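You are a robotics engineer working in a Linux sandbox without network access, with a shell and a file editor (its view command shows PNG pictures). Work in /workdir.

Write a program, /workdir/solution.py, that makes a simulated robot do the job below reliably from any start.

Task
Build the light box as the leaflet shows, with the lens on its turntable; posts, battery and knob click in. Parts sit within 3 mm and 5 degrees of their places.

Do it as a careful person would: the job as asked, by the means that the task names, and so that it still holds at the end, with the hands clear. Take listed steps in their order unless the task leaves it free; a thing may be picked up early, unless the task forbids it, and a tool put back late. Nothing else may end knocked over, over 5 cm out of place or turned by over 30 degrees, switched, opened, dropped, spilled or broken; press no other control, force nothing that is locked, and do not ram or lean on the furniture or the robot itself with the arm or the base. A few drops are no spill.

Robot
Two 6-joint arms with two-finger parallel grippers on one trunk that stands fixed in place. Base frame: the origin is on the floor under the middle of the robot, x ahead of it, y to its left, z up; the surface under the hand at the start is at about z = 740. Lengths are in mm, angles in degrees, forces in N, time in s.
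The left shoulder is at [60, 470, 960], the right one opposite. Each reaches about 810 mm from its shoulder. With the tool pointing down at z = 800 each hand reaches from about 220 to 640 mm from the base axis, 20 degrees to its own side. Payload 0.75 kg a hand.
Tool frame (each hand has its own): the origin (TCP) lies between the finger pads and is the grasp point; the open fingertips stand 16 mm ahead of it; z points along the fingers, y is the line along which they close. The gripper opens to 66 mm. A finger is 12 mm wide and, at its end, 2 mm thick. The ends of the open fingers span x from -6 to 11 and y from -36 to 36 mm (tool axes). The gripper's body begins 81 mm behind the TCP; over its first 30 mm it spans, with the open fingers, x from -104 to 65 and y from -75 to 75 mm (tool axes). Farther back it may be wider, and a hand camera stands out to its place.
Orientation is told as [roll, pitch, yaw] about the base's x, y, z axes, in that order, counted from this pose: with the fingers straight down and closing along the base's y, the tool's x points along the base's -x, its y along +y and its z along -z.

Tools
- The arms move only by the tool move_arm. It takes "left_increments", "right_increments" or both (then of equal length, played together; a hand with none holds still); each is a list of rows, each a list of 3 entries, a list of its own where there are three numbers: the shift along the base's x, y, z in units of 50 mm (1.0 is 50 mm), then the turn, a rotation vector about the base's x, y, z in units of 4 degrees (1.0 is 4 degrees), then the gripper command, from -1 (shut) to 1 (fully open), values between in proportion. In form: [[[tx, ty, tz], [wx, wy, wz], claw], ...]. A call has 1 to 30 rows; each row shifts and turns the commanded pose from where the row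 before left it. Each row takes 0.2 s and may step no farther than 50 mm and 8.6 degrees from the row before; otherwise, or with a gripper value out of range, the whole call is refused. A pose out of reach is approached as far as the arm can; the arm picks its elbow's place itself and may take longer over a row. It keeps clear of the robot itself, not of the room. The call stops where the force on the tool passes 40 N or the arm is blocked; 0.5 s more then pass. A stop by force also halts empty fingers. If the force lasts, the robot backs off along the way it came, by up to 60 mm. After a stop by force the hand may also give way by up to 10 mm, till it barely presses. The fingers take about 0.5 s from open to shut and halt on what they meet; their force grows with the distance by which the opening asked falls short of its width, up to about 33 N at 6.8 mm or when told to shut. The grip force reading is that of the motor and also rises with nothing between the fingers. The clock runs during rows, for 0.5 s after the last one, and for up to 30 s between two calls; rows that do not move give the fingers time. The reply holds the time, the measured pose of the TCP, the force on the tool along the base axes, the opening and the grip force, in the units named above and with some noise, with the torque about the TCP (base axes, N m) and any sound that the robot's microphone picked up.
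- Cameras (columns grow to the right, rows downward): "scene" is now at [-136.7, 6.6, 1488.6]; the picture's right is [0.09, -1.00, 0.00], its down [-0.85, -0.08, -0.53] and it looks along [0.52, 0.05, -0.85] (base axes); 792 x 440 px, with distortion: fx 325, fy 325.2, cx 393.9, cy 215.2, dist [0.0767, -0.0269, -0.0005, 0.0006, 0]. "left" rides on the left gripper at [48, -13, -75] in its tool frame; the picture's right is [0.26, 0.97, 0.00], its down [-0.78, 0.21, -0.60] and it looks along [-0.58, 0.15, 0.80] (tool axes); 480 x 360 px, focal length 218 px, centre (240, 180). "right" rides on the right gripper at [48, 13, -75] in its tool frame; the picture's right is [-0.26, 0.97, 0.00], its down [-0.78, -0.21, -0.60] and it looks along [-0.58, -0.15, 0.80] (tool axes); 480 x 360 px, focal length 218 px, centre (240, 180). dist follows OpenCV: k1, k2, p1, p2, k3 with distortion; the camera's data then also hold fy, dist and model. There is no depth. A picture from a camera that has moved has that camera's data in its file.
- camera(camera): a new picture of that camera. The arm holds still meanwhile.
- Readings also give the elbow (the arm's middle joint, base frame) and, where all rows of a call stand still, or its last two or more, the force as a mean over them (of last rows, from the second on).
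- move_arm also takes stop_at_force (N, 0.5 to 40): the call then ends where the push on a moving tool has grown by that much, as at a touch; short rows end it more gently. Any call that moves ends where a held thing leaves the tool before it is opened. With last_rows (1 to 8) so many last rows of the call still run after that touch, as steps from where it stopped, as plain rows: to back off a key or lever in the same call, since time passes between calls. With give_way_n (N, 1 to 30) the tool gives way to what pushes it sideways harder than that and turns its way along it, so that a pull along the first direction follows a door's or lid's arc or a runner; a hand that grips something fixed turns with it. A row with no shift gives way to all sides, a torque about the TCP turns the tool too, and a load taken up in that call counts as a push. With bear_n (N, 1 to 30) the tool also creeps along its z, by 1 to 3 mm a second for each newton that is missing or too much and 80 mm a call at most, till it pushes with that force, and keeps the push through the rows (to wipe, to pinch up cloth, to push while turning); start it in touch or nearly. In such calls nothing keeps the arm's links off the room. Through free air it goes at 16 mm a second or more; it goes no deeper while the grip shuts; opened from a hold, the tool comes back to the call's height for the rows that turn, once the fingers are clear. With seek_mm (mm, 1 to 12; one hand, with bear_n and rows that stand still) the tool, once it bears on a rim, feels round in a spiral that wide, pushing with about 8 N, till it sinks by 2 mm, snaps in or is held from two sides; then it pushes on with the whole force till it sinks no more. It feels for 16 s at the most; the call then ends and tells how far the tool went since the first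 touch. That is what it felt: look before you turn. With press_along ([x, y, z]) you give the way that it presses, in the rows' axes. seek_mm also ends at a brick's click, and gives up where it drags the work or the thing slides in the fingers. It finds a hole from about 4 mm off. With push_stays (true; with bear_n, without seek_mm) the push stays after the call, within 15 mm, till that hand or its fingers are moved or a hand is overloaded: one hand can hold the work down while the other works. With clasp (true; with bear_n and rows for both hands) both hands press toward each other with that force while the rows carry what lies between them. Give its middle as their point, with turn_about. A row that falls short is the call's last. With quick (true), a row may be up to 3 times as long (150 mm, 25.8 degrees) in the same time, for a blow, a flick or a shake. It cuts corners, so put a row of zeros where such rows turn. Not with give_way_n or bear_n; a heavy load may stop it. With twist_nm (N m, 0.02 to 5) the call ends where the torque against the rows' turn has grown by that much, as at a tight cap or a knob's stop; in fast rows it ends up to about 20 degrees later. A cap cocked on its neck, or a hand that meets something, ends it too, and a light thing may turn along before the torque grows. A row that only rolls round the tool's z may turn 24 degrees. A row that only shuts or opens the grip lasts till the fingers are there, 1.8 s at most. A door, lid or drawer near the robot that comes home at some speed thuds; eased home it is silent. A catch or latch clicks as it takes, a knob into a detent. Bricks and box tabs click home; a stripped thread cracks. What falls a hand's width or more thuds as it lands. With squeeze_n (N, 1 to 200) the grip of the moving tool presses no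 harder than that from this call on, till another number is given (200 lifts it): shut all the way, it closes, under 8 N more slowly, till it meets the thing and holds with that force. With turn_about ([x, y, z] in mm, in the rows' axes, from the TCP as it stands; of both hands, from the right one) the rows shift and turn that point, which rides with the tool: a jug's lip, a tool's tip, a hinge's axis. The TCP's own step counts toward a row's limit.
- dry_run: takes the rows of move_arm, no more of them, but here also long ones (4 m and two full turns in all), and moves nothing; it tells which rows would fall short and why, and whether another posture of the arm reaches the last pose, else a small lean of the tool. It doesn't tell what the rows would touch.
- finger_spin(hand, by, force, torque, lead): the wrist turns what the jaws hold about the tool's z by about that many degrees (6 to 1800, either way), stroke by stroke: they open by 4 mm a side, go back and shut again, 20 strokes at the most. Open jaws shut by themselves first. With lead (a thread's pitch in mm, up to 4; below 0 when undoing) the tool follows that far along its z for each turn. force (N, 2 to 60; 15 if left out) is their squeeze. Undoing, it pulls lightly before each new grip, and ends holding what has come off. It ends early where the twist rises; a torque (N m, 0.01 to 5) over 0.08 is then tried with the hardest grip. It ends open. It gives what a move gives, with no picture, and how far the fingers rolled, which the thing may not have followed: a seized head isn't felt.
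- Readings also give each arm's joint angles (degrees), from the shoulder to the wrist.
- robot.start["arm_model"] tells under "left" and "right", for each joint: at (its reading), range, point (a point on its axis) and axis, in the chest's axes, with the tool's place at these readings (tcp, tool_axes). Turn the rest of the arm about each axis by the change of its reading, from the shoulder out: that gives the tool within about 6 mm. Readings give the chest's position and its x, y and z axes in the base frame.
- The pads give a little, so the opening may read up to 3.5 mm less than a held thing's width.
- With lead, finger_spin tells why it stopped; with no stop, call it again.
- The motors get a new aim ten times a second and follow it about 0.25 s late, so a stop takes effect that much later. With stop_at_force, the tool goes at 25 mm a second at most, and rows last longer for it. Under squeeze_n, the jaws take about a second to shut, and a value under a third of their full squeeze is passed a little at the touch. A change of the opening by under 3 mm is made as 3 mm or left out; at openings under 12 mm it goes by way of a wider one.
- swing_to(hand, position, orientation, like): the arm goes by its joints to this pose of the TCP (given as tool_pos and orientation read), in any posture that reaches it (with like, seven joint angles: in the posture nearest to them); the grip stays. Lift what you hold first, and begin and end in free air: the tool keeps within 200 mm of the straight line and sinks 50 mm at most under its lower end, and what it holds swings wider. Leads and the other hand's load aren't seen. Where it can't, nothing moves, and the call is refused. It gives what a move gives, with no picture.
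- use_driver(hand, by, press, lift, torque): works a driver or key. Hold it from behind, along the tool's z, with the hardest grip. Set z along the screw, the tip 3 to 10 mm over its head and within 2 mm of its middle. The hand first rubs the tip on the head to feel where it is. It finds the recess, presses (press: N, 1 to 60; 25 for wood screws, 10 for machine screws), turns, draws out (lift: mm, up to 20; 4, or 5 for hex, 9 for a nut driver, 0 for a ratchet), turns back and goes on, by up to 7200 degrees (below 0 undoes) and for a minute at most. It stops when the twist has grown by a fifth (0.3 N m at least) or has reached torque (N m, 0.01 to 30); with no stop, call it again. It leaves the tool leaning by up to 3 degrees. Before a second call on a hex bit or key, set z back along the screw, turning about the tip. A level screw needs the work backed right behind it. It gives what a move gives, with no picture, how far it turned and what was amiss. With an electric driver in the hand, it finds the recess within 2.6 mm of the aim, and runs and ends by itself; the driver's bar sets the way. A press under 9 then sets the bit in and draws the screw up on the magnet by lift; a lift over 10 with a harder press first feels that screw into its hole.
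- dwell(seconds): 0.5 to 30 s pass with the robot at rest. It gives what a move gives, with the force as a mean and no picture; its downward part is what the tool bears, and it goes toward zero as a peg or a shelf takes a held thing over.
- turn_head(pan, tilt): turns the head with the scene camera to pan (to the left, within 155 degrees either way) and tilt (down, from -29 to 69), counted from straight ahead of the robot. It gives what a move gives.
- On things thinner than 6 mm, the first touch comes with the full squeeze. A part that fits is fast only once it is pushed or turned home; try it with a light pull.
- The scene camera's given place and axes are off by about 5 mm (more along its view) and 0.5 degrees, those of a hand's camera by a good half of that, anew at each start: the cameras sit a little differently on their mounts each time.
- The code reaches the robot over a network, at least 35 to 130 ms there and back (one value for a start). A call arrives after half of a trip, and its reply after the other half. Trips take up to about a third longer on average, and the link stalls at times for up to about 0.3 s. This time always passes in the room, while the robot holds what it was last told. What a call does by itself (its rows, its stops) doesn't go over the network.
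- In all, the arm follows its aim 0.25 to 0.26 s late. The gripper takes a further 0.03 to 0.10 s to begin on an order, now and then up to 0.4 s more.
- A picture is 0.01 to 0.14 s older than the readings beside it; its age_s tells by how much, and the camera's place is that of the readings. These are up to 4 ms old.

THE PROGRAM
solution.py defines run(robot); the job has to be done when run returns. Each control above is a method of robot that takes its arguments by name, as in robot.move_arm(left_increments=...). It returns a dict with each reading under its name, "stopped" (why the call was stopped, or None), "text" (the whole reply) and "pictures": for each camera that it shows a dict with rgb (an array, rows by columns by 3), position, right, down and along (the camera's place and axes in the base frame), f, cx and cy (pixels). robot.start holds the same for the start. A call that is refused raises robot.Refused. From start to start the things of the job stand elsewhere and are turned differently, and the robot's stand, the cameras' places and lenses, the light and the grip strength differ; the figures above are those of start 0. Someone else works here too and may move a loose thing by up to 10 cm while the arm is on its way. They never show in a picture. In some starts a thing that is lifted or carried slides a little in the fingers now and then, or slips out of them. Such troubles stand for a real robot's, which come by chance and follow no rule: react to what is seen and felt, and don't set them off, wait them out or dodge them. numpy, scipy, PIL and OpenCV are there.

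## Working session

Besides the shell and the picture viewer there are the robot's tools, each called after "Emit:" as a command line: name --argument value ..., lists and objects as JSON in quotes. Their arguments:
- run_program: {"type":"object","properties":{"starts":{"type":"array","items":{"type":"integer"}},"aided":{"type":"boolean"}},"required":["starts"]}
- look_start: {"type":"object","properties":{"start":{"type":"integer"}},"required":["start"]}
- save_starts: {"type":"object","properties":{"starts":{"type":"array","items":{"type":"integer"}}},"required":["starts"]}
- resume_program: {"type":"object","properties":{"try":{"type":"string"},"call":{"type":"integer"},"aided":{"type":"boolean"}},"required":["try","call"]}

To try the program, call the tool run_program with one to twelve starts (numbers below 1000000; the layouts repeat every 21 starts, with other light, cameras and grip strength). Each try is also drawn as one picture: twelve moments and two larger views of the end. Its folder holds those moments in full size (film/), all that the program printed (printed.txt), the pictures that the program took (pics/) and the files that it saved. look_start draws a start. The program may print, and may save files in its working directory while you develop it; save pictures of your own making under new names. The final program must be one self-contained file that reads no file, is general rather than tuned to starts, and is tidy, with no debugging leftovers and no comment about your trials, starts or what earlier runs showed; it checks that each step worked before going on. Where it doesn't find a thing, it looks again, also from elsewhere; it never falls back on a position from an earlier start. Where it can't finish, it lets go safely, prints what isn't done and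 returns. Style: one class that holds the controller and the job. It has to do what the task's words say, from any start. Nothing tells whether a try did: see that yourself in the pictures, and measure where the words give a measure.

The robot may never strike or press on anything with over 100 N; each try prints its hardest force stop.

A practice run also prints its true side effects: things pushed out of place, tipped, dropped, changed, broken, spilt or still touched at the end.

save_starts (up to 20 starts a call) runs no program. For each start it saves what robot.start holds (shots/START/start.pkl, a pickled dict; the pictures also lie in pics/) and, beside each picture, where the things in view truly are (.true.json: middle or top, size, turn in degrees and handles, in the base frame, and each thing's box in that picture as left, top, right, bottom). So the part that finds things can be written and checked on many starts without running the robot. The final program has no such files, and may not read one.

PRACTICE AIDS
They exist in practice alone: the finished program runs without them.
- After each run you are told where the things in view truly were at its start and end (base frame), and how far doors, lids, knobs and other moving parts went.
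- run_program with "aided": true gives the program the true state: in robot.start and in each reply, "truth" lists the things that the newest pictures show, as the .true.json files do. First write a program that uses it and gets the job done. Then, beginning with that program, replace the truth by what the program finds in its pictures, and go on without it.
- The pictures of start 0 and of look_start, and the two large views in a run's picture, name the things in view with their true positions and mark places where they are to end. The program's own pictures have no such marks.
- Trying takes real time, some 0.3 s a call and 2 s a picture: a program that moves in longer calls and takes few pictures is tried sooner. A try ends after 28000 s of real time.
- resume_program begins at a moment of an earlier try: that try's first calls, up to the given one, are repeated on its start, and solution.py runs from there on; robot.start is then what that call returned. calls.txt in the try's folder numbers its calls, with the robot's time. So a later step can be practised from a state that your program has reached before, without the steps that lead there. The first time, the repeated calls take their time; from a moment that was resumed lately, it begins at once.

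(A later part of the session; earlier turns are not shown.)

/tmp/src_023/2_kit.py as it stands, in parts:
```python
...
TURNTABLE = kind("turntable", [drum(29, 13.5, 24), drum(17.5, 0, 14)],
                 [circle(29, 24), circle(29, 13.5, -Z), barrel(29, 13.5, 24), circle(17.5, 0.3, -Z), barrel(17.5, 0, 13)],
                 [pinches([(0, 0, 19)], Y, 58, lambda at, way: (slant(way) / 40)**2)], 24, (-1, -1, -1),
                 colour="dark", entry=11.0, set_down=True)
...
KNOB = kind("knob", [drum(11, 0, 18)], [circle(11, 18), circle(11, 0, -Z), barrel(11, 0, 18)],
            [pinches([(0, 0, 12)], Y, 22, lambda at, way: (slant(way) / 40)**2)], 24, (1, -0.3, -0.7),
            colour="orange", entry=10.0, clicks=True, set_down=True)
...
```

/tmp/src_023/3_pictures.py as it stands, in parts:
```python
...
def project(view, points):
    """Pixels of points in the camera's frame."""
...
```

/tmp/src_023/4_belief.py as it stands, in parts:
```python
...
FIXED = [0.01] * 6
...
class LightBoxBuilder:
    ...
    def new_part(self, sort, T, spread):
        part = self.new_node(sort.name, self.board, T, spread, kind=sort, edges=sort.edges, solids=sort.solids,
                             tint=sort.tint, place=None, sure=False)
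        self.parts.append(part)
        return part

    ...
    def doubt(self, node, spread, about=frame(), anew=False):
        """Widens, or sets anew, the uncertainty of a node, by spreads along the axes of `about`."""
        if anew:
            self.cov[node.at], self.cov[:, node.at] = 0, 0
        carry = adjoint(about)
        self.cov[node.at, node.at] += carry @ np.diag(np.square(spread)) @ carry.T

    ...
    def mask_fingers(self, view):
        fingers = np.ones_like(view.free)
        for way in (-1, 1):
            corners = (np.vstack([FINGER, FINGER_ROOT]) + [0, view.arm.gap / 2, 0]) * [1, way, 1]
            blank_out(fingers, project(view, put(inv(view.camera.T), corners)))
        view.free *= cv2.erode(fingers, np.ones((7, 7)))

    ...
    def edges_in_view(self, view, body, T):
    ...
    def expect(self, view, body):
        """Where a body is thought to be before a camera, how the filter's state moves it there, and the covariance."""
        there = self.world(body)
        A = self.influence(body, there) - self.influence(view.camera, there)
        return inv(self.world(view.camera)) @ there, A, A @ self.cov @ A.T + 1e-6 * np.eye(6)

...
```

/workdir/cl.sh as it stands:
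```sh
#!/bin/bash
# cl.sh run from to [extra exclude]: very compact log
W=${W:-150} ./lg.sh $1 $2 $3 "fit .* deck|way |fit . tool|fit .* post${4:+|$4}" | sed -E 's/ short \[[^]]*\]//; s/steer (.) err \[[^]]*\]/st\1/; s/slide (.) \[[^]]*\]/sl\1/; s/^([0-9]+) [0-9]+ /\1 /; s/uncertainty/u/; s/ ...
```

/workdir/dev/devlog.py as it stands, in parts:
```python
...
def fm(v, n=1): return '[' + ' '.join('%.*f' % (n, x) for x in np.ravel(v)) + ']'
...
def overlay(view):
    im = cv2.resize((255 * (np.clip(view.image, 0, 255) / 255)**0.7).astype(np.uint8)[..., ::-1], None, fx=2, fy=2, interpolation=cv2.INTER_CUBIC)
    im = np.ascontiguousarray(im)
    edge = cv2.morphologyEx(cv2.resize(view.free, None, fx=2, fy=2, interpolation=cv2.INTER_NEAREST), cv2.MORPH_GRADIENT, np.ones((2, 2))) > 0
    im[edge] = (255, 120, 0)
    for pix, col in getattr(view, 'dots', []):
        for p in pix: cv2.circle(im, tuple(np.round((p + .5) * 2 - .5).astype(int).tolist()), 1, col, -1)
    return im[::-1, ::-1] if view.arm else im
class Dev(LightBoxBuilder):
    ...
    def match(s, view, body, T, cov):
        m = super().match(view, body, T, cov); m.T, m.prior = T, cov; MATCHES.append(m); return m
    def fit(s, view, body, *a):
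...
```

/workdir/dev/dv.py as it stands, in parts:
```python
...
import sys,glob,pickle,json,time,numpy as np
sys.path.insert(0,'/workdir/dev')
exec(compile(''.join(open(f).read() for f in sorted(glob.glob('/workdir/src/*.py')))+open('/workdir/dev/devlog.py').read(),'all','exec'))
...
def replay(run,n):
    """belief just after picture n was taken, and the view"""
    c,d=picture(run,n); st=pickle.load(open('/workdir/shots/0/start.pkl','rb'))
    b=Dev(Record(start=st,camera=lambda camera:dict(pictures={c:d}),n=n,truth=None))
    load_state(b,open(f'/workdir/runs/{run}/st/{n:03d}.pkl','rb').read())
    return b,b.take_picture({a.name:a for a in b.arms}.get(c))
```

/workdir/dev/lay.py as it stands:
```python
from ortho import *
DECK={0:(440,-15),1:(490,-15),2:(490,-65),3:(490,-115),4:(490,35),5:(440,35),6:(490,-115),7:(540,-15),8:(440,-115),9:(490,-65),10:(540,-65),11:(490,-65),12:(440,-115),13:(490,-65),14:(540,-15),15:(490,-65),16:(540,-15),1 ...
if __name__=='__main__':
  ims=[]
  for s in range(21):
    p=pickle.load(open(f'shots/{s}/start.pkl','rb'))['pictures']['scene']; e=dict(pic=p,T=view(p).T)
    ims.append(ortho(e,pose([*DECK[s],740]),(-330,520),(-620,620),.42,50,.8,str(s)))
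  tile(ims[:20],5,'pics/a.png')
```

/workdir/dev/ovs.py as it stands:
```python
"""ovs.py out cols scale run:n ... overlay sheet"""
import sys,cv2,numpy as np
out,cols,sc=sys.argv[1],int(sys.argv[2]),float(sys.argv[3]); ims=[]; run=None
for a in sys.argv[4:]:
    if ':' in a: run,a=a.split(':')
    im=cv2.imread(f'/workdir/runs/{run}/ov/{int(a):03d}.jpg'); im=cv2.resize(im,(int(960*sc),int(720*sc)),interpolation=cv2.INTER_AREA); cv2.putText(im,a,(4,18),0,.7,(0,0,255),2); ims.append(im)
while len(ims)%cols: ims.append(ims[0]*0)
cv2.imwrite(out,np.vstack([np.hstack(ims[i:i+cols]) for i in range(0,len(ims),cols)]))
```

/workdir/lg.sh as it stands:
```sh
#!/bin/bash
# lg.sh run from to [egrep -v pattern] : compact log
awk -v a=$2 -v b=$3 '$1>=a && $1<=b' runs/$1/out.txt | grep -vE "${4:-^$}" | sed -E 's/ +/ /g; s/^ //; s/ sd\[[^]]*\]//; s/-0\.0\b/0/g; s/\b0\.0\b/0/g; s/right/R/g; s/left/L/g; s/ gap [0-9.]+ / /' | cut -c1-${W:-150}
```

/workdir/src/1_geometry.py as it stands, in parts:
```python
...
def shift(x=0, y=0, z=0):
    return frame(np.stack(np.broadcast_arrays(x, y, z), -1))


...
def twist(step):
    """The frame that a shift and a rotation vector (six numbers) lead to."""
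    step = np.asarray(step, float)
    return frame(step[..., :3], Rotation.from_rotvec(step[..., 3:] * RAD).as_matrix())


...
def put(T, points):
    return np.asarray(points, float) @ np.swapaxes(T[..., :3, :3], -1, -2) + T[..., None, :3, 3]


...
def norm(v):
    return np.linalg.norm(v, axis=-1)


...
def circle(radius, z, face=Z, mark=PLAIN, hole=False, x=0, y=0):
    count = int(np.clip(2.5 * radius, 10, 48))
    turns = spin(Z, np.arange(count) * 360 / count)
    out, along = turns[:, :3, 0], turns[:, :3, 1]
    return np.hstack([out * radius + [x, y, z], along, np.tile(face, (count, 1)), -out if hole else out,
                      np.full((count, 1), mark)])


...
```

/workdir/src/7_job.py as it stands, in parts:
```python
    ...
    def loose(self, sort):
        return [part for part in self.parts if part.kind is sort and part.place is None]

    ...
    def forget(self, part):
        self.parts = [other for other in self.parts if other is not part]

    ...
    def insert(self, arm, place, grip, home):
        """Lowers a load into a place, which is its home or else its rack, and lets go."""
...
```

View /tmp/o.png

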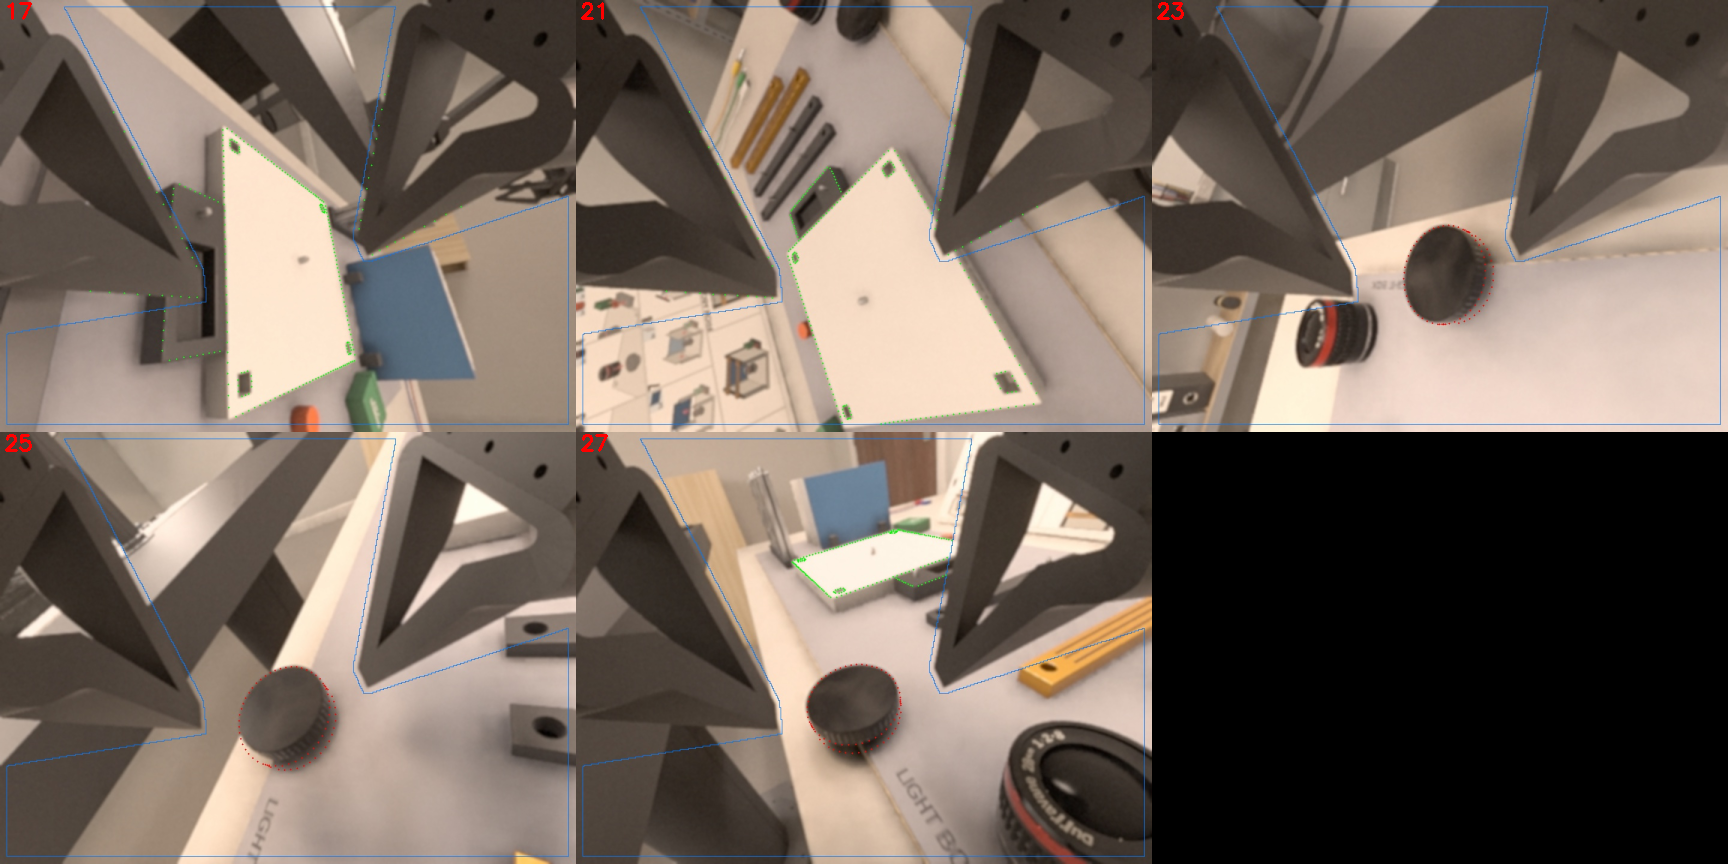

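```bash
cd /workdir/dev; cat dv.py | head -40; cat > /tmp/t1.py <<'E'
import sys; sys.path.insert(0,'/workdir/dev')
from dv import *
ims=[]
for n in (23,25,27):
    b,view=replay('023_start102',n)
    b.mask_fingers(view)
    for p in list(b.loose(TURNTABLE)): b.forget(p)
    print(n,'deck',b.fit(view,b.deck))
    for prior in ([4,4,.4,.3,.3,.1],[8,8,6,.3,.3,.1],[8,8,6,7,7,.1]):
        part=b.new_part(TURNTABLE,shift(-153,-267,-20),FIXED); b.doubt(part,prior,anew=True)
        T,A,cov=b.expect(view,part); m=b.match(view,part,T,cov)
        print(prior,'%.2f'%m.met, fm(m.step), 'prior sd',fm(np.sqrt(np.diag(cov))), 'dist %.0f'%norm(T[:3,3]))
        b.forget(part)
        e=b.edges_in_view(view,part,T@twist(m.step)); view.dots=[(project(view,put(T@twist(m.step),e[:,:3])),(0,255,0))]
        im=overlay(view); c=(np.array([960,720])-2*view.dots[0][0].mean(0)).astype(int)
        ims.append(cv2.resize(im[c[1]-110:c[1]+110,c[0]-110:c[0]+110],None,fx=2,fy=2))
cv2.imwrite('/tmp/o.png',np.vstack([np.hstack(ims[i:i+3]) for i in (0,3,6)]))
E
OMP_NUM_THREADS=1 python3 /tmp/t1.py
```

```text
# offline: source + dev logger in this namespace
import sys,glob,pickle,json,time,numpy as np
sys.path.insert(0,'/workdir/dev')
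exec(compile(''.join(open(f).read() for f in sorted(glob.glob('/workdir/src/*.py')))+open('/workdir/dev/devlog.py').read(),'all','exec'))
from lay import DECK
def picture(run,n):
    ns=sorted(int(f.split('/')[-1][:-4]) for f in glob.glob(f'/workdir/runs/{run}/st/[0-9]*.pkl')); fs=sorted(glob.glob(f'/workdir/runs/{run}/pics/*.png'),key=lambda f:int(f.split('/')[-1].split('_')[0]))
    fs=fs[3:] if len(fs)>len(ns) and '000_' in fs[0] else fs; f=fs[ns.index(n)]; d=json.load(open(f[:-4]+'.json')); d['rgb']=cv2.imread(f)[...,::-1]; return f.split('_')[-1][:-4],d
def replay(run,n):
    """belief just after picture n was taken, and the view"""
    c,d=picture(run,n); st=pickle.load(open('/workdir/shots/0/start.pkl','rb'))
    b=Dev(Record(start=st,camera=lambda camera:dict(pictures={c:d}),n=n,truth=None))
    load_state(b,open(f'/workdir/runs/{run}/st/{n:03d}.pkl','rb').read())
    return b,b.take_picture({a.name:a for a in b.arms}.get(c))
23 deck 0.0
[4, 4, 0.4, 0.3, 0.3, 0.1] 0.81 [-2.3 2.1 -2.3 0.2 0.1 -0.0] prior sd [4.1 4.2 1.0 0.4 0.4 0.2] dist 178
[8, 8, 6, 0.3, 0.3, 0.1] 0.81 [-2.4 1.5 -2.9 -0.0 0.2 -0.0] prior sd [8.1 8.1 6.1 0.4 0.4 0.2] dist 178
[8, 8, 6, 7, 7, 0.1] 0.67 [-2.7 -0.6 -5.0 -10.8 2.3 0.0] prior sd [8.1 8.1 6.1 7.0 7.0 0.2] dist 178
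25 deck 0.0
[4, 4, 0.4, 0.3, 0.3, 0.1] 0.74 [-0.6 2.4 -1.2 -0.1 -0.0 -0.0] prior sd [4.2 4.2 1.1 0.4 0.4 0.2] dist 176
[8, 8, 6, 0.3, 0.3, 0.1] 0.72 [-1.1 2.6 -1.7 -0.1 0.1 0.0] prior sd [8.1 8.1 6.1 0.4 0.4 0.2] dist 176
[8, 8, 6, 7, 7, 0.1] 0.55 [-4.5 3.7 -5.0 3.8 11.2 0.0] prior sd [8.1 8.1 6.1 7.0 7.0 0.2] dist 176
fit right deck n183 met0.88 chi8 [-3.0 0.9 0.9 0.4 0.1 0.3] sd[0.32 0.73 0.26 0.08 0.10 0.12] 
27 deck 0.8784530386740331
[4, 4, 0.4, 0.3, 0.3, 0.1] 0.59 [0.5 0.9 -1.1 0.0 0.0 0.0] prior sd [4.0 4.1 0.7 0.3 0.3 0.2] dist 181
[8, 8, 6, 0.3, 0.3, 0.1] 0.65 [0.7 2.6 -2.6 0.0 0.0 0.0] prior sd [8.0 8.0 6.0 0.3 0.3 0.2] dist 181
[8, 8, 6, 7, 7, 0.1] 0.58 [1.3 4.3 -4.5 10.0 -2.9 -0.0] prior sd [8.0 8.0 6.0 7.0 7.0 0.2] dist 181
```

View /tmp/o.png

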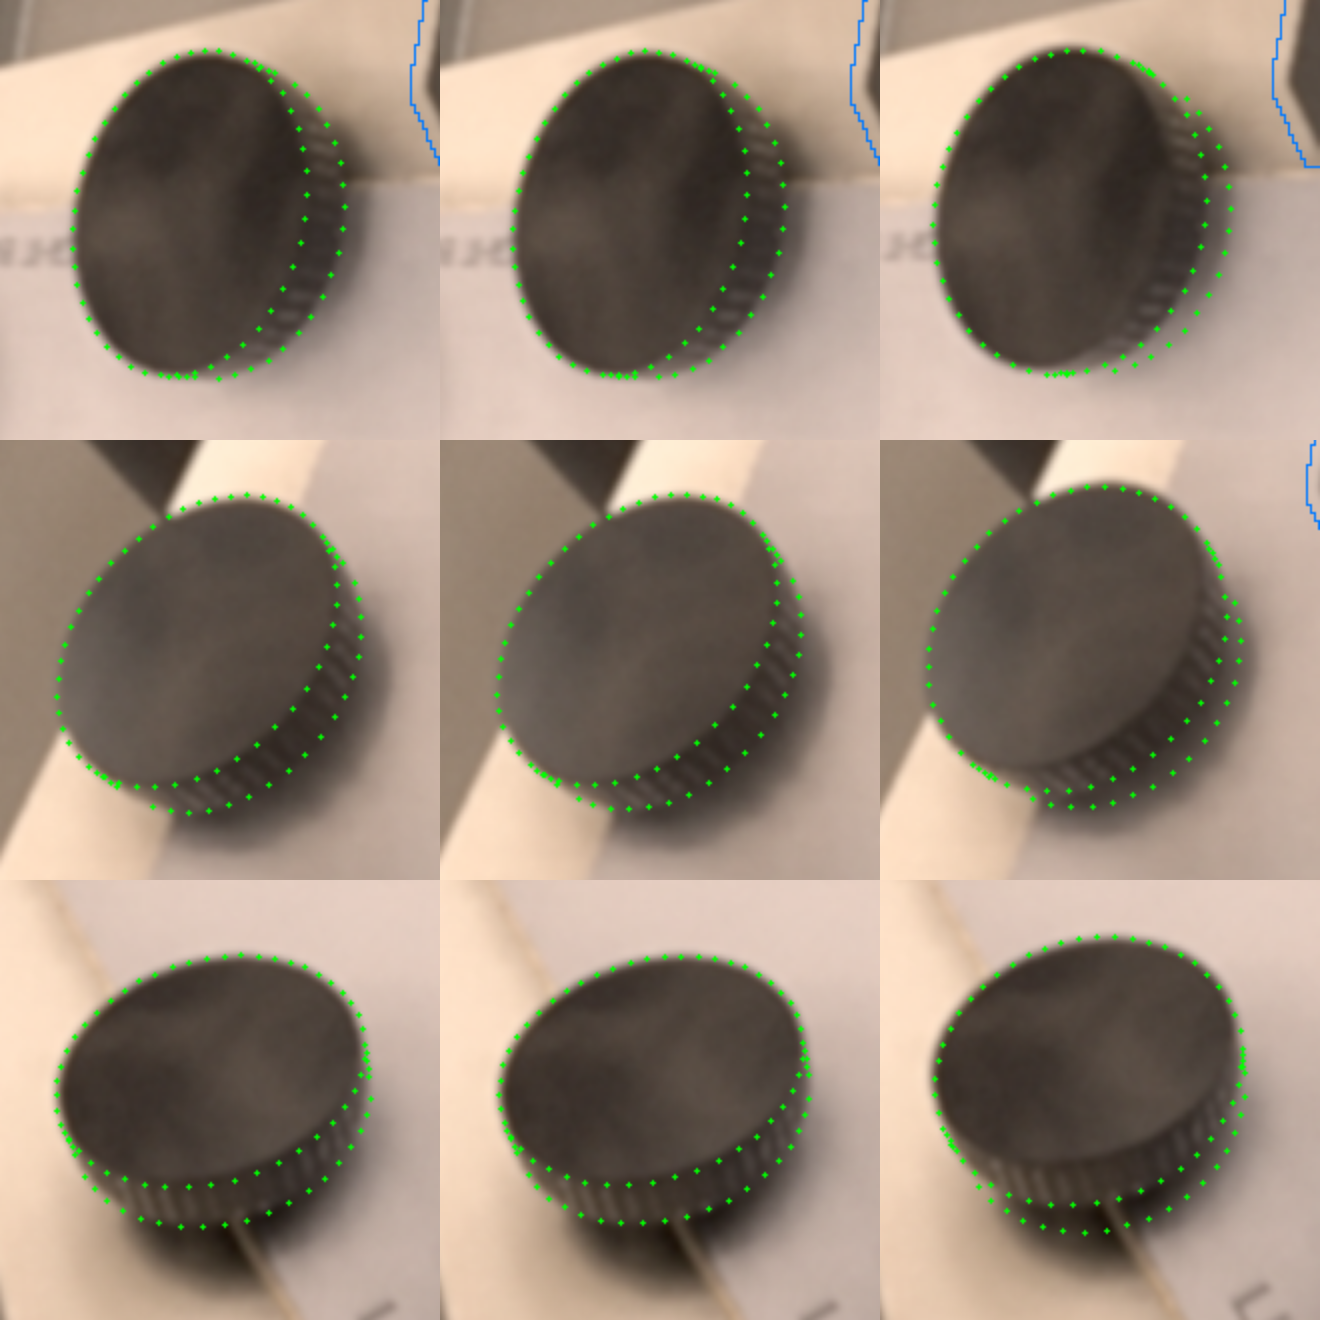

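```bash
cd /workdir; grep -n "=====" runs/023_start102/out.txt | cut -c1-90; W=130 ./cl.sh 023_start102 160 185 | head -50
```

```text
36:  21    71  ===== 0 turntable deck [442.8 -19.2 768.3 0.0 0.0 -0.6]
131:  72   193  ===== 0 turntable deck [443.6 -17.6 767.1 0.1 0.0 -0.6]
184: 109   254  ===== 1 lens deck [443.2 -17.2 767.0 0.1 0.0 -0.6]
232: 140   310  ===== 1 lens deck [442.8 -17.1 767.5 0.1 0.0 -0.6]
272: 166   335  ===== 2 knob deck [442.9 -17.1 767.5 0.1 0.0 -0.5]
291: 174   354  ===== 2 knob deck [442.3 -17.3 767.6 0.1 0.0 -0.6]
310: 182   372  ===== 2 knob deck [442.3 -17.3 767.7 0.1 0.0 -0.6]
329: 190   390  ===== 2 knob deck [442.3 -17.3 767.7 0.1 0.0 -0.6]
348: 198   408  ===== 2 knob deck [442.3 -17.3 767.7 0.1 0.0 -0.6]
370: 206   427  ===== 3 battery deck [442.3 -17.2 767.8 0.1 0.0 -0.6]
527: 316   611  ===== 3 battery deck [443.0 -18.0 768.1 0.1 0.0 -0.5]
537: 321   627  ===== 3 battery deck [443.1 -17.7 768.1 0.1 0.0 -0.5]
672: 393   816  ===== 3 battery deck [441.4 -12.2 768.1 0.1 0.0 -0.8]
710: 419   885  ===== 3 battery deck [443.0 -17.3 768.1 0.1 0.0 -0.7]
755: 434   925  ===== 4 post deck [442.9 -17.4 768.1 0.1 0.0 -0.7]
771: 443   938  ===== 4 post deck [442.9 -17.3 768.1 0.1 0.0 -0.7]
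777: 443   938  ===== 4 post deck [442.9 -17.3 768.1 0.1 0.0 -0.7]
783: 443   938  ===== 4 post deck [442.9 -17.3 768.1 0.1 0.0 -0.7]
789: 443   938  ===== 4 post deck [442.9 -17.3 768.1 0.1 0.0 -0.7]
161 fL lens n81 met0.75 [0.2 0.1 -0.5 0.1 0.2 0] err[0.3 -0.1 -2.6] t2
163 gap R 65.0 -> 64.6
164 slR F [3 4 -2] 
165 fL lens n143 met0.81 [0.9 1.1 -0.2 -0.6 0.8 -0.2] err[0.4 0.4 -1.9] t0
166 fR lens n148 met0.66 [-0.2 0 0 -0.1 -0.2 0] err[0.3 0.2 -1.9] t0
166 MEASURED lens [0.8 -1.5 0.9] sure True clicked False
166 ===== 2 knob deck [442.9 -17.1 767.5 0.1 0 -0.5]
166 > examine knob
168 gap R 66.0 -> 64.6
169 detect knob 0.95 [141.0 -6.5 -11.0] yaw0
169 fR knob n51 met0.39 REJECT [-2.7 -0.5 -0.4 0 0.1 0] err[1.0 -0.2 0] t0
171 detect knob 0.93 [139.5 -6.5 -11.0] yaw0
171 fR knob n48 met0.81 [0.4 0.1 0 -0.1 0 0] err[0 0.1 0] t0
171 > pick cost4.4 pad[0 -0 12] way[0.43 0.25 -0.87]
172 gap R 38.0 -> 37.8
174 fR knob n51 met0.22 REJECT [-0.1 0 -0.5 0.1 0 0] err[0 0.1 0] t0
174 ## TROUBLE the knob is not where it was
174 > recover
174 ===== 2 knob deck [442.3 -17.3 767.6 0.1 0 -0.6]
174 > examine knob
176 gap R 66.0 -> 65.6
177 detect knob 0.94 [140.0 -6.4 -11.0] yaw0
177 fR knob n51 met0.33 REJECT [-1.3 -0.7 -0.2 0 0 0] err[0 0.1 0] t0
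179 detect knob 0.93 [140.0 -6.4 -11.0] yaw0
179 fR knob n48 met0.81 [0.1 -0.2 0 -0.1 0 0] err[0 0.1 0] t0
179 > pick cost4.4 pad[0 -0 12] way[0.43 0.25 -0.87]
180 gap R 38.0 -> 37.8
182 fR knob n51 met0.29 REJECT [-0.1 0 -0.7 0.1 0 0] err[0.1 0.1 0] t0
182 ## TROUBLE the knob is not where it was
182 > recover
182 ===== 2 knob deck [442.3 -17.3 767.7 0.1 0 -0.6]
182 > examine knob
184 gap R 66.0 -> 65.6
185 detect knob 0.96 [140.0 -6.5 -11.0] yaw0
185 fR knob n51 met0.45 REJECT [-2.7 -0.9 -0.2 0 0 0] err[0.1 0.1 0] t0
```

```bash
cd /workdir/dev; cat > /tmp/t1.py <<'E'
import sys; sys.path.insert(0,'/workdir/dev')
from dv import *
ims=[]
for n in (169,171,174):
    b,view=replay('023_start102',n)
    b.mask_fingers(view)
    print(n,'deck',b.fit(view,b.deck))
    part=b.loose(KNOB)[0]
    T,A,cov=b.expect(view,part); m=b.match(view,part,T,cov)
    print('%.2f'%m.met, fm(m.step), 'prior sd',fm(np.sqrt(np.diag(cov))), 'dist %.0f'%norm(T[:3,3]))
    e=b.edges_in_view(view,part,T@twist(m.step)); pix=project(view,put(T@twist(m.step),e[:,:3]))
    c=pix.mean(0).astype(int); im=cv2.resize(np.clip(view.image,0,255).astype(np.uint8)[c[1]-30:c[1]+30,c[0]-30:c[0]+30,::-1],None,fx=8,fy=8,interpolation=cv2.INTER_CUBIC)
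    for p in pix: cv2.circle(im,tuple(((p-c+30+.5)*8).astype(int).tolist()),2,(0,255,0),-1)
    ims.append(im); print(view.image[c[1],c[0]], view.image[c[1]-25,c[0]],view.image[c[1]+25,c[0]])
cv2.imwrite('/tmp/o.png',np.hstack(ims))
E
OMP_NUM_THREADS=1 python3 /tmp/t1.py
```

```text
fit right deck n32 met0.91 chi2 [-0.8 -0.3 -0.4 -0.0 0.0 0.0] sd[0.33 0.28 0.58 0.13 0.13 0.10] 
169 deck 0.90625
0.47 [-2.5 -1.5 -0.3 -0.0 0.1 -0.0] prior sd [4.0 4.0 0.6 0.3 0.3 0.2] dist 154
[207.    84.23  46.24] [79.37 66.54 61.97] [167.14 142.97 130.8 ]
fit right deck n71 met0.97 chi2 [-0.1 -0.8 -0.7 -0.1 -0.0 -0.1] sd[0.09 0.18 0.24 0.14 0.14 0.07] 
171 deck 0.9722222222222222
0.81 [-1.1 0.1 -0.0 -0.1 0.0 0.0] prior sd [4.0 4.0 0.5 0.3 0.3 0.1] dist 158
[254.31 147.56 104.04] [186.64 157.68 143.18] [166.53 140.14 126.7 ]
fit right deck n48 met0.96 chi1 [-0.0 -0.2 -0.5 -0.1 0.0 0.0] sd[0.17 0.34 0.34 0.12 0.15 0.10] 
174 deck 0.9591836734693877
0.18 [-0.0 0.0 -0.5 0.0 -0.0 0.0] prior sd [0.2 0.4 0.5 0.3 0.3 0.2] dist 151
[225.05  90.46  48.78] [63.82 44.45 38.75] [186.4  160.95 148.06]
```

View /tmp/o.png

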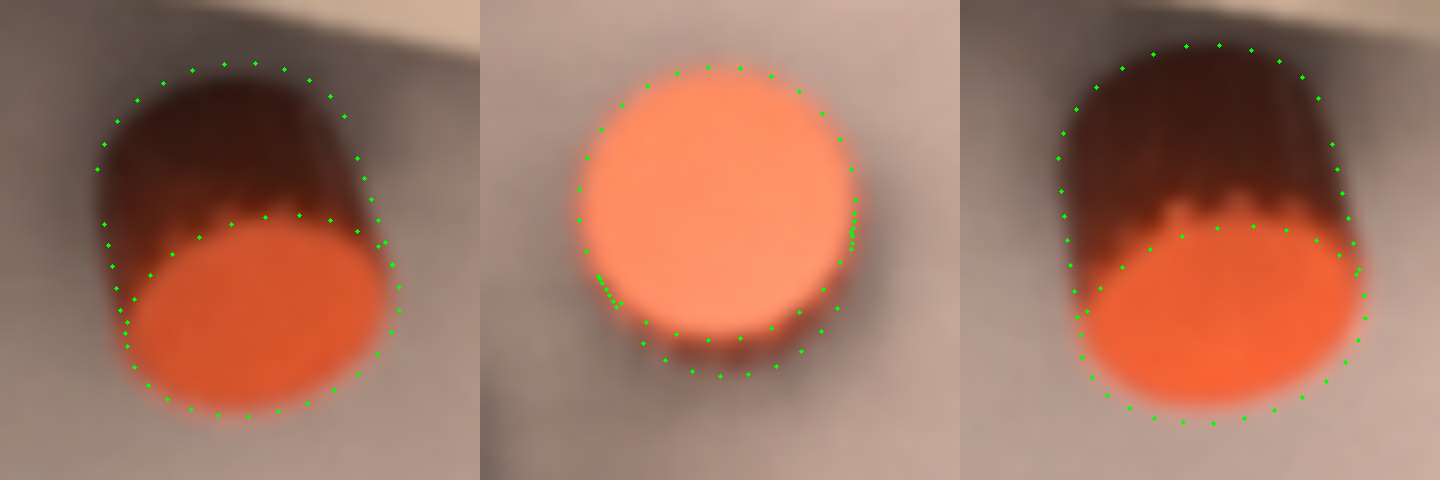

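```bash
cd /workdir; awk '$1>=206 && $1<=445' runs/023_start102/out.txt | grep -E ">|##|!!|REJECT|BOLD|UNSEEN|battery turn|expected" | grep -v "deck n" | sed -E 's/ +/ /g; s/^ //; s/ sd\[[^]]*\]//; s/right/R/g; s/left/L/g' | cut -c1-135 | head -120
```

```text
206 427 fit R knob n51 met0.31 REJECT chi5 [-0.1 -0.1 -0.8 0.1 -0.0 0.0] err[-0.1 -0.0 0.1] t0
206 427 ## TROUBLE the knob is not where it was
206 427 ## GAVE UP step
206 427 > empty_hands
206 427 > recover
206 427 > put_back
206 427 > examine battery
208 435 gap R 66.0 -> 65.6
209 435 battery turn [-0 180 0] top yaw -53 [-106.0]
209 435 > pick cost15.6 pad[12 -5 32] way[-0.61 0.79 0.00]
219 456 gap L 0 -> 62.7
221 457 > change_grip L
221 457 > set_down L
227 468 gap L 66.0 -> 65.9
229 470 > pick cost3.3 pad[-0 -0 32] way[-0.00 0.71 -0.71]
237 490 gap R 0 -> 55.4
239 492 > insert R
244 507 fit L battery n64 met0.14 REJECT chi0 [0.1 0.0 -0.0 0.0 0.0 -0.0] err[-0.3 0.7 -2.8] t0
250 519 fit L battery n66 met0.65 BOLD(0.16) chi8 [3.2 14.6 -3.8 -5.0 -1.9 1.2] err[1.3 18.8 -5.0] t0
259 528 fit R battery n37 met0.92 BOLD(0.28) chi6 [-3.1 -16.9 0.4 -0.2 1.8 -0.7] err[-0.4 2.2 -3.4] t5
264 538 fit L battery n51 met0.86 BOLD(0.60) chi8 [2.0 -3.3 -0.5 -2.1 -0.5 -5.2] err[1.6 -2.5 -2.2] t2
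275 547 fit L battery n50 met0.94 BOLD(0.33) chi6 [-1.8 -0.9 2.3 -0.4 0.4 4.8] err[-1.7 0.5 -0.2] t0
277 553 fit L battery n63 met0.30 REJECT chi1 [0.9 0.4 1.0 0.9 0.3 0.2] err[-1.4 0.4 -0.1] t0
279 559 fit L battery n61 met0.64 BOLD(0.50) chi0 [0.8 0.6 -0.4 -0.3 -0.9 0.4] err[-0.5 0.2 -1.0] t1
281 564 fit L battery n65 met0.39 REJECT chi3 [0.2 -5.3 2.1 -6.0 -0.1 -0.1] err[-1.3 0.5 -0.3] t1
283 565 fit L battery n68 met0.68 BOLD(0.58) chi6 [3.7 2.8 -11.9 -11.8 -0.2 0.6] err[2.3 10.3 -13.7] t1
291 574 fit L battery n65 met0.28 REJECT chi6 [2.1 4.0 0.2 5.5 -0.3 0.3] err[2.9 12.1 -12.1] t7
295 576 fit L battery n65 met0.15 REJECT chi0 [-0.1 -0.1 0.0 -0.3 -0.1 -0.1] err[-0.4 4.2 -3.4] t7
297 583 fit L battery n61 met0.92 BOLD(0.38) chi1 [0.4 1.6 1.6 9.8 0.3 0.1] err[1.5 -0.5 -2.0] t7
299 590 fit L battery n62 met0.71 BOLD(0.57) chi4 [3.5 12.3 -2.5 2.0 -0.6 -0.1] err[4.7 10.8 -3.1] t7
301 596 fit L battery n51 met0.66 BOLD(0.50) chi6 [-4.7 -11.2 1.6 -1.8 -0.0 0.6] err[-0.8 0.3 -2.5] t7
303 598 fit L battery n52 met0.43 REJECT chi0 [-0.2 -0.5 1.6 -0.5 0.0 0.0] err[-1.0 0.8 -3.0] t0
305 601 fit L battery n63 met0.76 BOLD(0.54) chi7 [-4.1 2.2 -13.0 -11.4 0.1 0.2] err[-4.3 9.6 -16.6] t0
311 608 fit L battery n63 met0.76 BOLD(0.64) chi4 [2.2 -7.6 11.2 -12.5 -0.1 -0.3] err[-2.4 10.1 -4.4] t10
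313 609 gap R 66.0 -> 65.9
316 611 > recover
316 611 > pick cost0.9 pad[-0 -0 50] way[0.00 0.00 -1.00]
318 620 gap R 42.0 -> 41.9
321 627 fit R battery n66 met0.23 REJECT chi1 [-0.7 0.0 0.1 -0.1 0.1 -0.4] err[-1.1 5.2 4.1] t0
321 627 ## TROUBLE the battery is not where it was
321 627 > recover
321 627 > examine battery
323 630 gap R 66.0 -> 65.9
324 630 battery turn [-127 -0 127] top yaw -136 [-90.0]
324 630 fit R battery n87 met0.24 REJECT chi6 [-6.1 0.3 2.6 9.9 10.3 1.2] err[21.9 -19.0 -8.0] t0
326 638 battery turn [-0 90 0] top yaw 37 [-90.0]
326 638 fit R battery n62 met0.33 REJECT chi11 [27.3 0.2 -5.1 0.0 -9.5 0.0] err[-24.6 29.1 -8.0] t0
329 647 battery turn [-0 90 0] top yaw 59 [-90.0]
329 647 fit R battery n66 met0.21 REJECT chi4 [-5.8 -3.8 -4.5 -11.0 5.7 0.4] err[23.4 29.0 -8.0] t0
329 647 > search battery
329 647 > take_stock
331 651 > examine battery
333 657 battery turn [0 0 0] top yaw 90 [-90.0]
333 657 fit R battery n48 met0.48 REJECT chi0 [4.0 -0.0 1.3 -0.0 -5.9 0.0] err[-5.5 51.8 -8.0] t0
335 661 battery turn [0 90 -0] top yaw 111 [-90.0]
335 661 fit R battery n62 met0.11 REJECT chi11 [28.7 3.4 -7.1 3.6 -31.6 -4.8] err[-43.6 28.8 -9.0] t5
337 668 battery turn [-127 -0 127] top yaw -10 [-90.0]
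337 668 fit R battery n68 met0.42 REJECT chi4 [-18.2 0.1 1.6 0.0 9.0 -0.0] err[84.4 -23.8 -28.0] t0
337 668 > search battery
337 668 > take_stock
339 672 > examine battery
341 677 battery turn [-127 -0 127] top yaw -121 [-91.0]
341 677 fit R battery n63 met0.42 REJECT chi2 [-2.4 -4.2 3.3 -2.0 9.4 -2.9] err[29.0 -19.6 -9.0] t2
343 682 battery turn [-0 -0 180] top yaw 157 [-89.0]
343 682 fit R battery n56 met0.52 REJECT chi26 [-10.8 7.7 20.9 11.2 8.0 25.0] err[33.6 17.5 -8.0] t0
345 688 battery turn [-0 -0 180] top yaw -129 [-89.0]
345 688 fit R battery n65 met0.49 REJECT chi18 [1.9 -11.9 0.5 -8.8 10.0 21.4] err[-37.0 32.4 -8.0] t0
345 688 > search battery
345 688 > take_stock
361 736 !! snap
362 736 > examine battery
368 751 > search battery
368 751 > take_stock
386 798 > examine battery
393 816 > recover
393 816 > search battery
393 816 > take_stock
419 885 ## TROUBLE the battery is not to be found
419 885 > recover
419 885 > search battery
419 885 > take_stock
422 893 > examine battery
424 897 battery turn [0 0 0] top yaw 90 [-89.0]
424 897 fit R battery n57 met0.24 REJECT chi4 [-9.6 -4.0 -1.3 -9.0 -0.9 1.5] err[33.6 -5.1 -7.0] t0
426 905 battery turn [-0 -90 0] top yaw -113 [-89.0]
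426 905 fit R battery n46 met0.55 REJECT chi2 [-9.8 2.2 -0.1 -0.0 5.6 3.1] err[-48.9 35.4 -7.0] t0
429 914 battery turn [127 0 127] top yaw 81 [-89.0]
429 914 fit R battery n84 met0.39 REJECT chi1 [-3.6 3.3 -2.4 7.3 7.5 -1.0] err[82.2 28.9 -10.4] t0
429 914 > search battery
429 914 > take_stock
431 918 > examine battery
433 922 battery turn [127 0 127] top yaw 178 [-89.0]
433 922 > pick cost1.8 pad[0 -0 32] way[0.00 -0.26 -0.97]
434 925 !! stopped in row 6 (R hand): the force on the tool passed its limit at 40 N (the readings are from after the 
434 925 ## TROUBLE the R arm was stopped: stopped in row 6 (R hand): the force on the tool passed its limit at 40 N (the readings are f
434 925 ## GAVE UP step
434 925 > empty_hands
434 925 > recover
434 925 > put_back
434 925 > pick cost1.3 pad[0 -0 105] way[0.00 0.61 -0.79]
435 927 gap R 36.0 -> 35.8
441 936 gap R 0 -> 19.2
443 938 > insert R
443 938 ## TROUBLE no free way for the R arm
443 938 > recover
443 938 > insert R
443 938 ## TROUBLE no free way for the R arm
443 938 > recover
443 938 > insert R
443 938 ## TROUBLE no free way for the R arm
443 938 > recover
443 938 > insert R
443 938 ## TROUBLE no free way for the R arm
443 938 > recover
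443 938 > insert R
443 938 ## TROUBLE no free way for the R arm
443 938 ## GAVE UP step
443 938 > empty_hands
443 938 > recover
443 938 > put_back
```

```bash
cd /workdir; python3 dev/crop2.py 2>&1 | tail -3; sed -n 1,30p dev/crop2.py | cut -c1-200; python3 dev/ovs.py /tmp/o.png 3 0.55 023_start102:244 250 259 277 283 305 321 324 333
```

```text
    out,run,size,cols=sys.argv[1:5]; size=int(size); cols=int(cols); ims=[]
    ^^^^^^^^^^^^^^^^^
ValueError: not enough values to unpack (expected 4, got 0)
"""crop2.py out run zoom cols name:n ... : gamma-brightened crops about a part with its believed edges"""
from dv import *
out,run,size,cols=sys.argv[1:5]; size=int(size); cols=int(cols); ims=[]
for a in sys.argv[5:]:
    name,n=a.split(':')[:2]; r=a.split(':')[2] if a.count(':')>1 else run
    b,v=replay(r,int(n)); v.dots=[]
    if v.arm: b.mask_fingers(v)
    ps=[p for p in b.parts if p.name.startswith(name)]; eye=b.world(v.camera)
    p=min(ps,key=lambda p:norm(put(b.world(p),[p.kind.middle])[0]-put(eye,[[0,0,120]])[0]))
    k=getattr(sys.modules['dv'],'KINDS'); p.edges=p.kind.edges
    b.fit(v,b.deck); b.fit(v,p,0)
    T=inv(b.world(v.camera))@b.world(p); e=b.edges_in_view(v,p,T); px=project(v,put(T,skin(p.solids[:1],10))); c=(px.min(0)+px.max(0))/2; half=int(np.ptp(px,axis=0).max()*.62)+3; c=c.round()
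    raw=picture(r,int(n))[1]['rgb']
    im=cv2.getRectSubPix(np.ascontiguousarray(raw[...,::-1]),(2*half+1,2*half+1),tuple(map(float,c))); z=size/(2*half+1); im=cv2.resize((255*(im/255)**.55).astype(np.uint8),(size,size),interpolation=c
    for q in project(v,put(T,e[:,:3])): cv2.circle(im,tuple(((q-c+half+.5)*z-.5).round().astype(int).tolist()),1,(0,255,0),-1)
    if v.arm: im=np.ascontiguousarray(im[::-1,::-1])
    cv2.putText(im,n,(3,14),0,.5,(0,0,255),1); ims.append(im)
while len(ims)%cols: ims.append(ims[0]*0)
cv2.imwrite(out,np.vstack([np.hstack(ims[i:i+cols]) for i in range(0,len(ims),cols)]))
```

View /tmp/o.png

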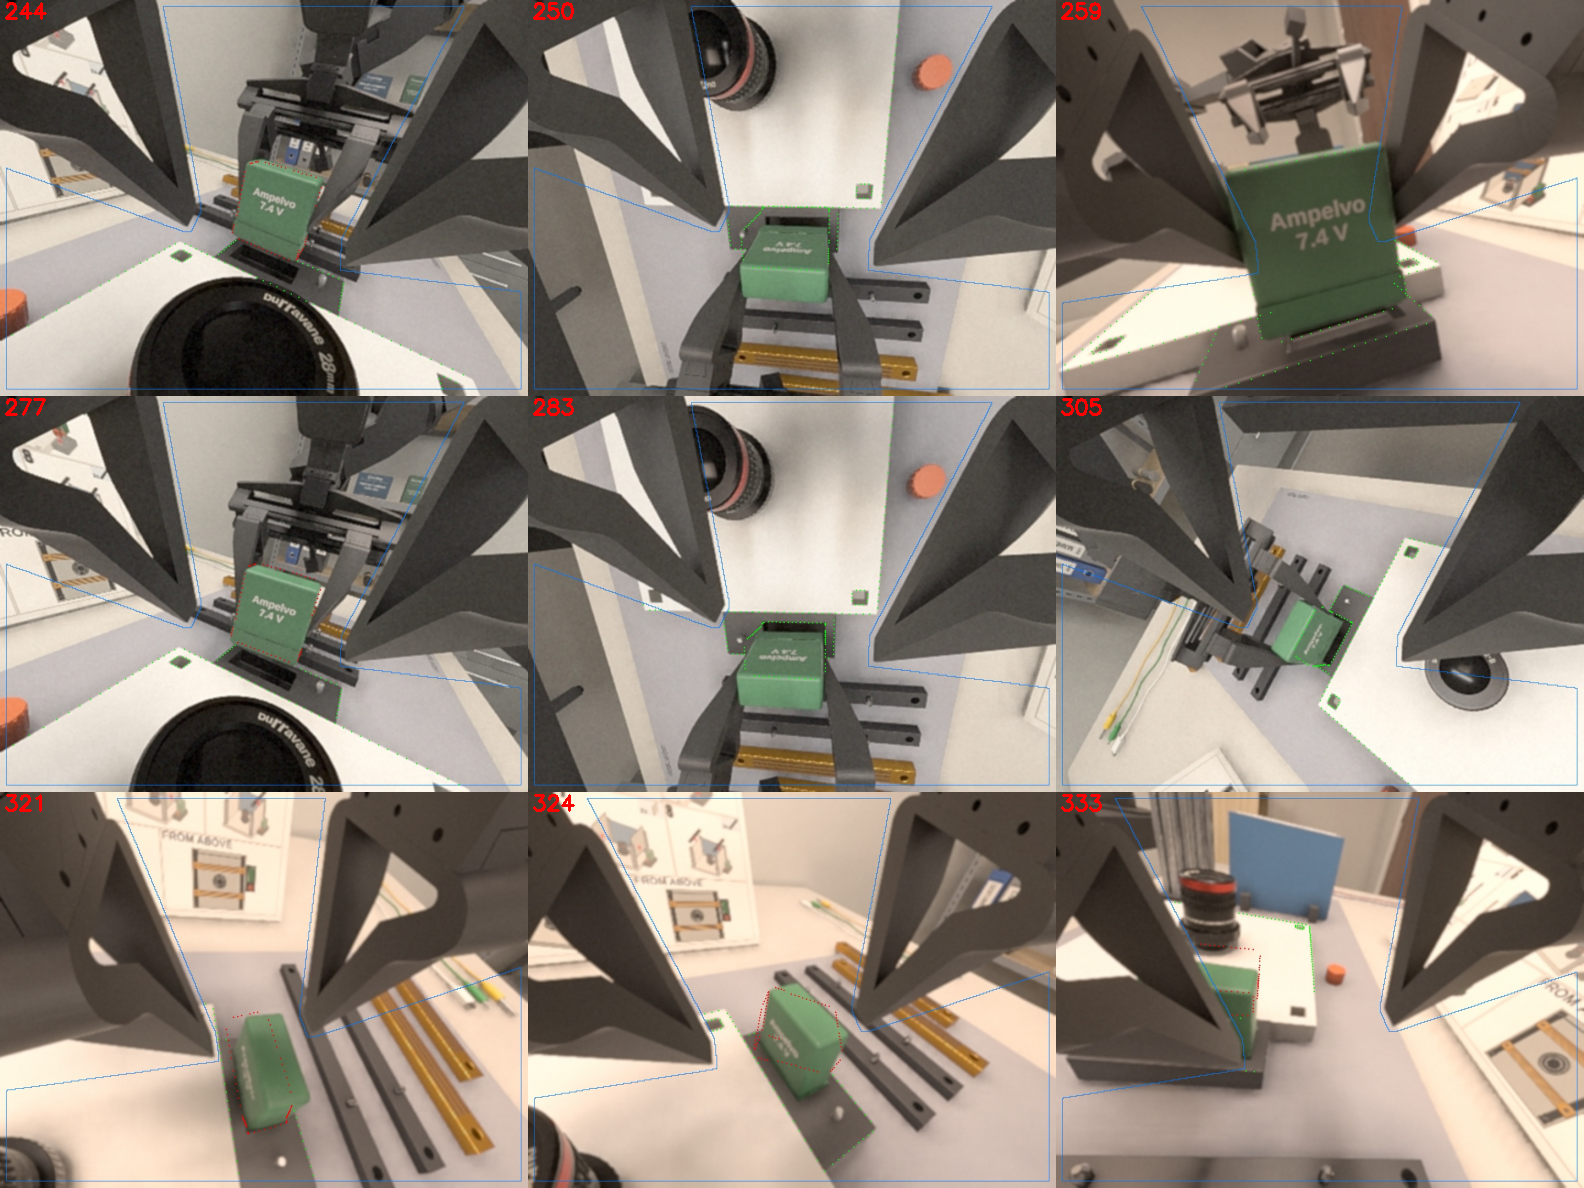

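```bash
cd /workdir; grep -H -E "left the tool|thud|slipped" runs/0{1[4-9],2[0-3]}_*/out.txt | grep -v "^runs[^:]*:Trouble" | sed -E 's/ +/ /g; s/runs\///; s/\/out.txt//' | cut -c1-170; for s in 97 104; do grep -iE "slip|slid|moved|someone|drop" runs/023_start$s/{printed,calls,result}.txt 2>/dev/null | head -5; done; ls runs/023_start97
```

```text
023_start104: 166 292 !! stopped in row 4 (right hand): the held thing left the tool; the commanded pose is now the measured one 
023_start104: 166 292 ## TROUBLE the right arm was stopped: stopped in row 4 (right hand): the held thing left the tool; the commanded pose is now the measured one
023_start104: 341 598 !! stopped in row 6 (right hand): the held thing left the tool; the commanded pose is now the measured one 
023_start104: 341 598 ## TROUBLE the right arm was stopped: stopped in row 6 (right hand): the held thing left the tool; the commanded pose is now the measured one
023_start97: 445 793 !! stopped in row 9 (left hand): the held thing left the tool; the commanded pose is now the measured one 
023_start97: 445 793 ## TROUBLE the left arm was stopped: stopped in row 9 (left hand): the held thing left the tool; the commanded pose is now the measured one
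calls.txt
film
film.png
moves.pkl
out.txt
ov
pics
printed.txt
solution.py
st
```

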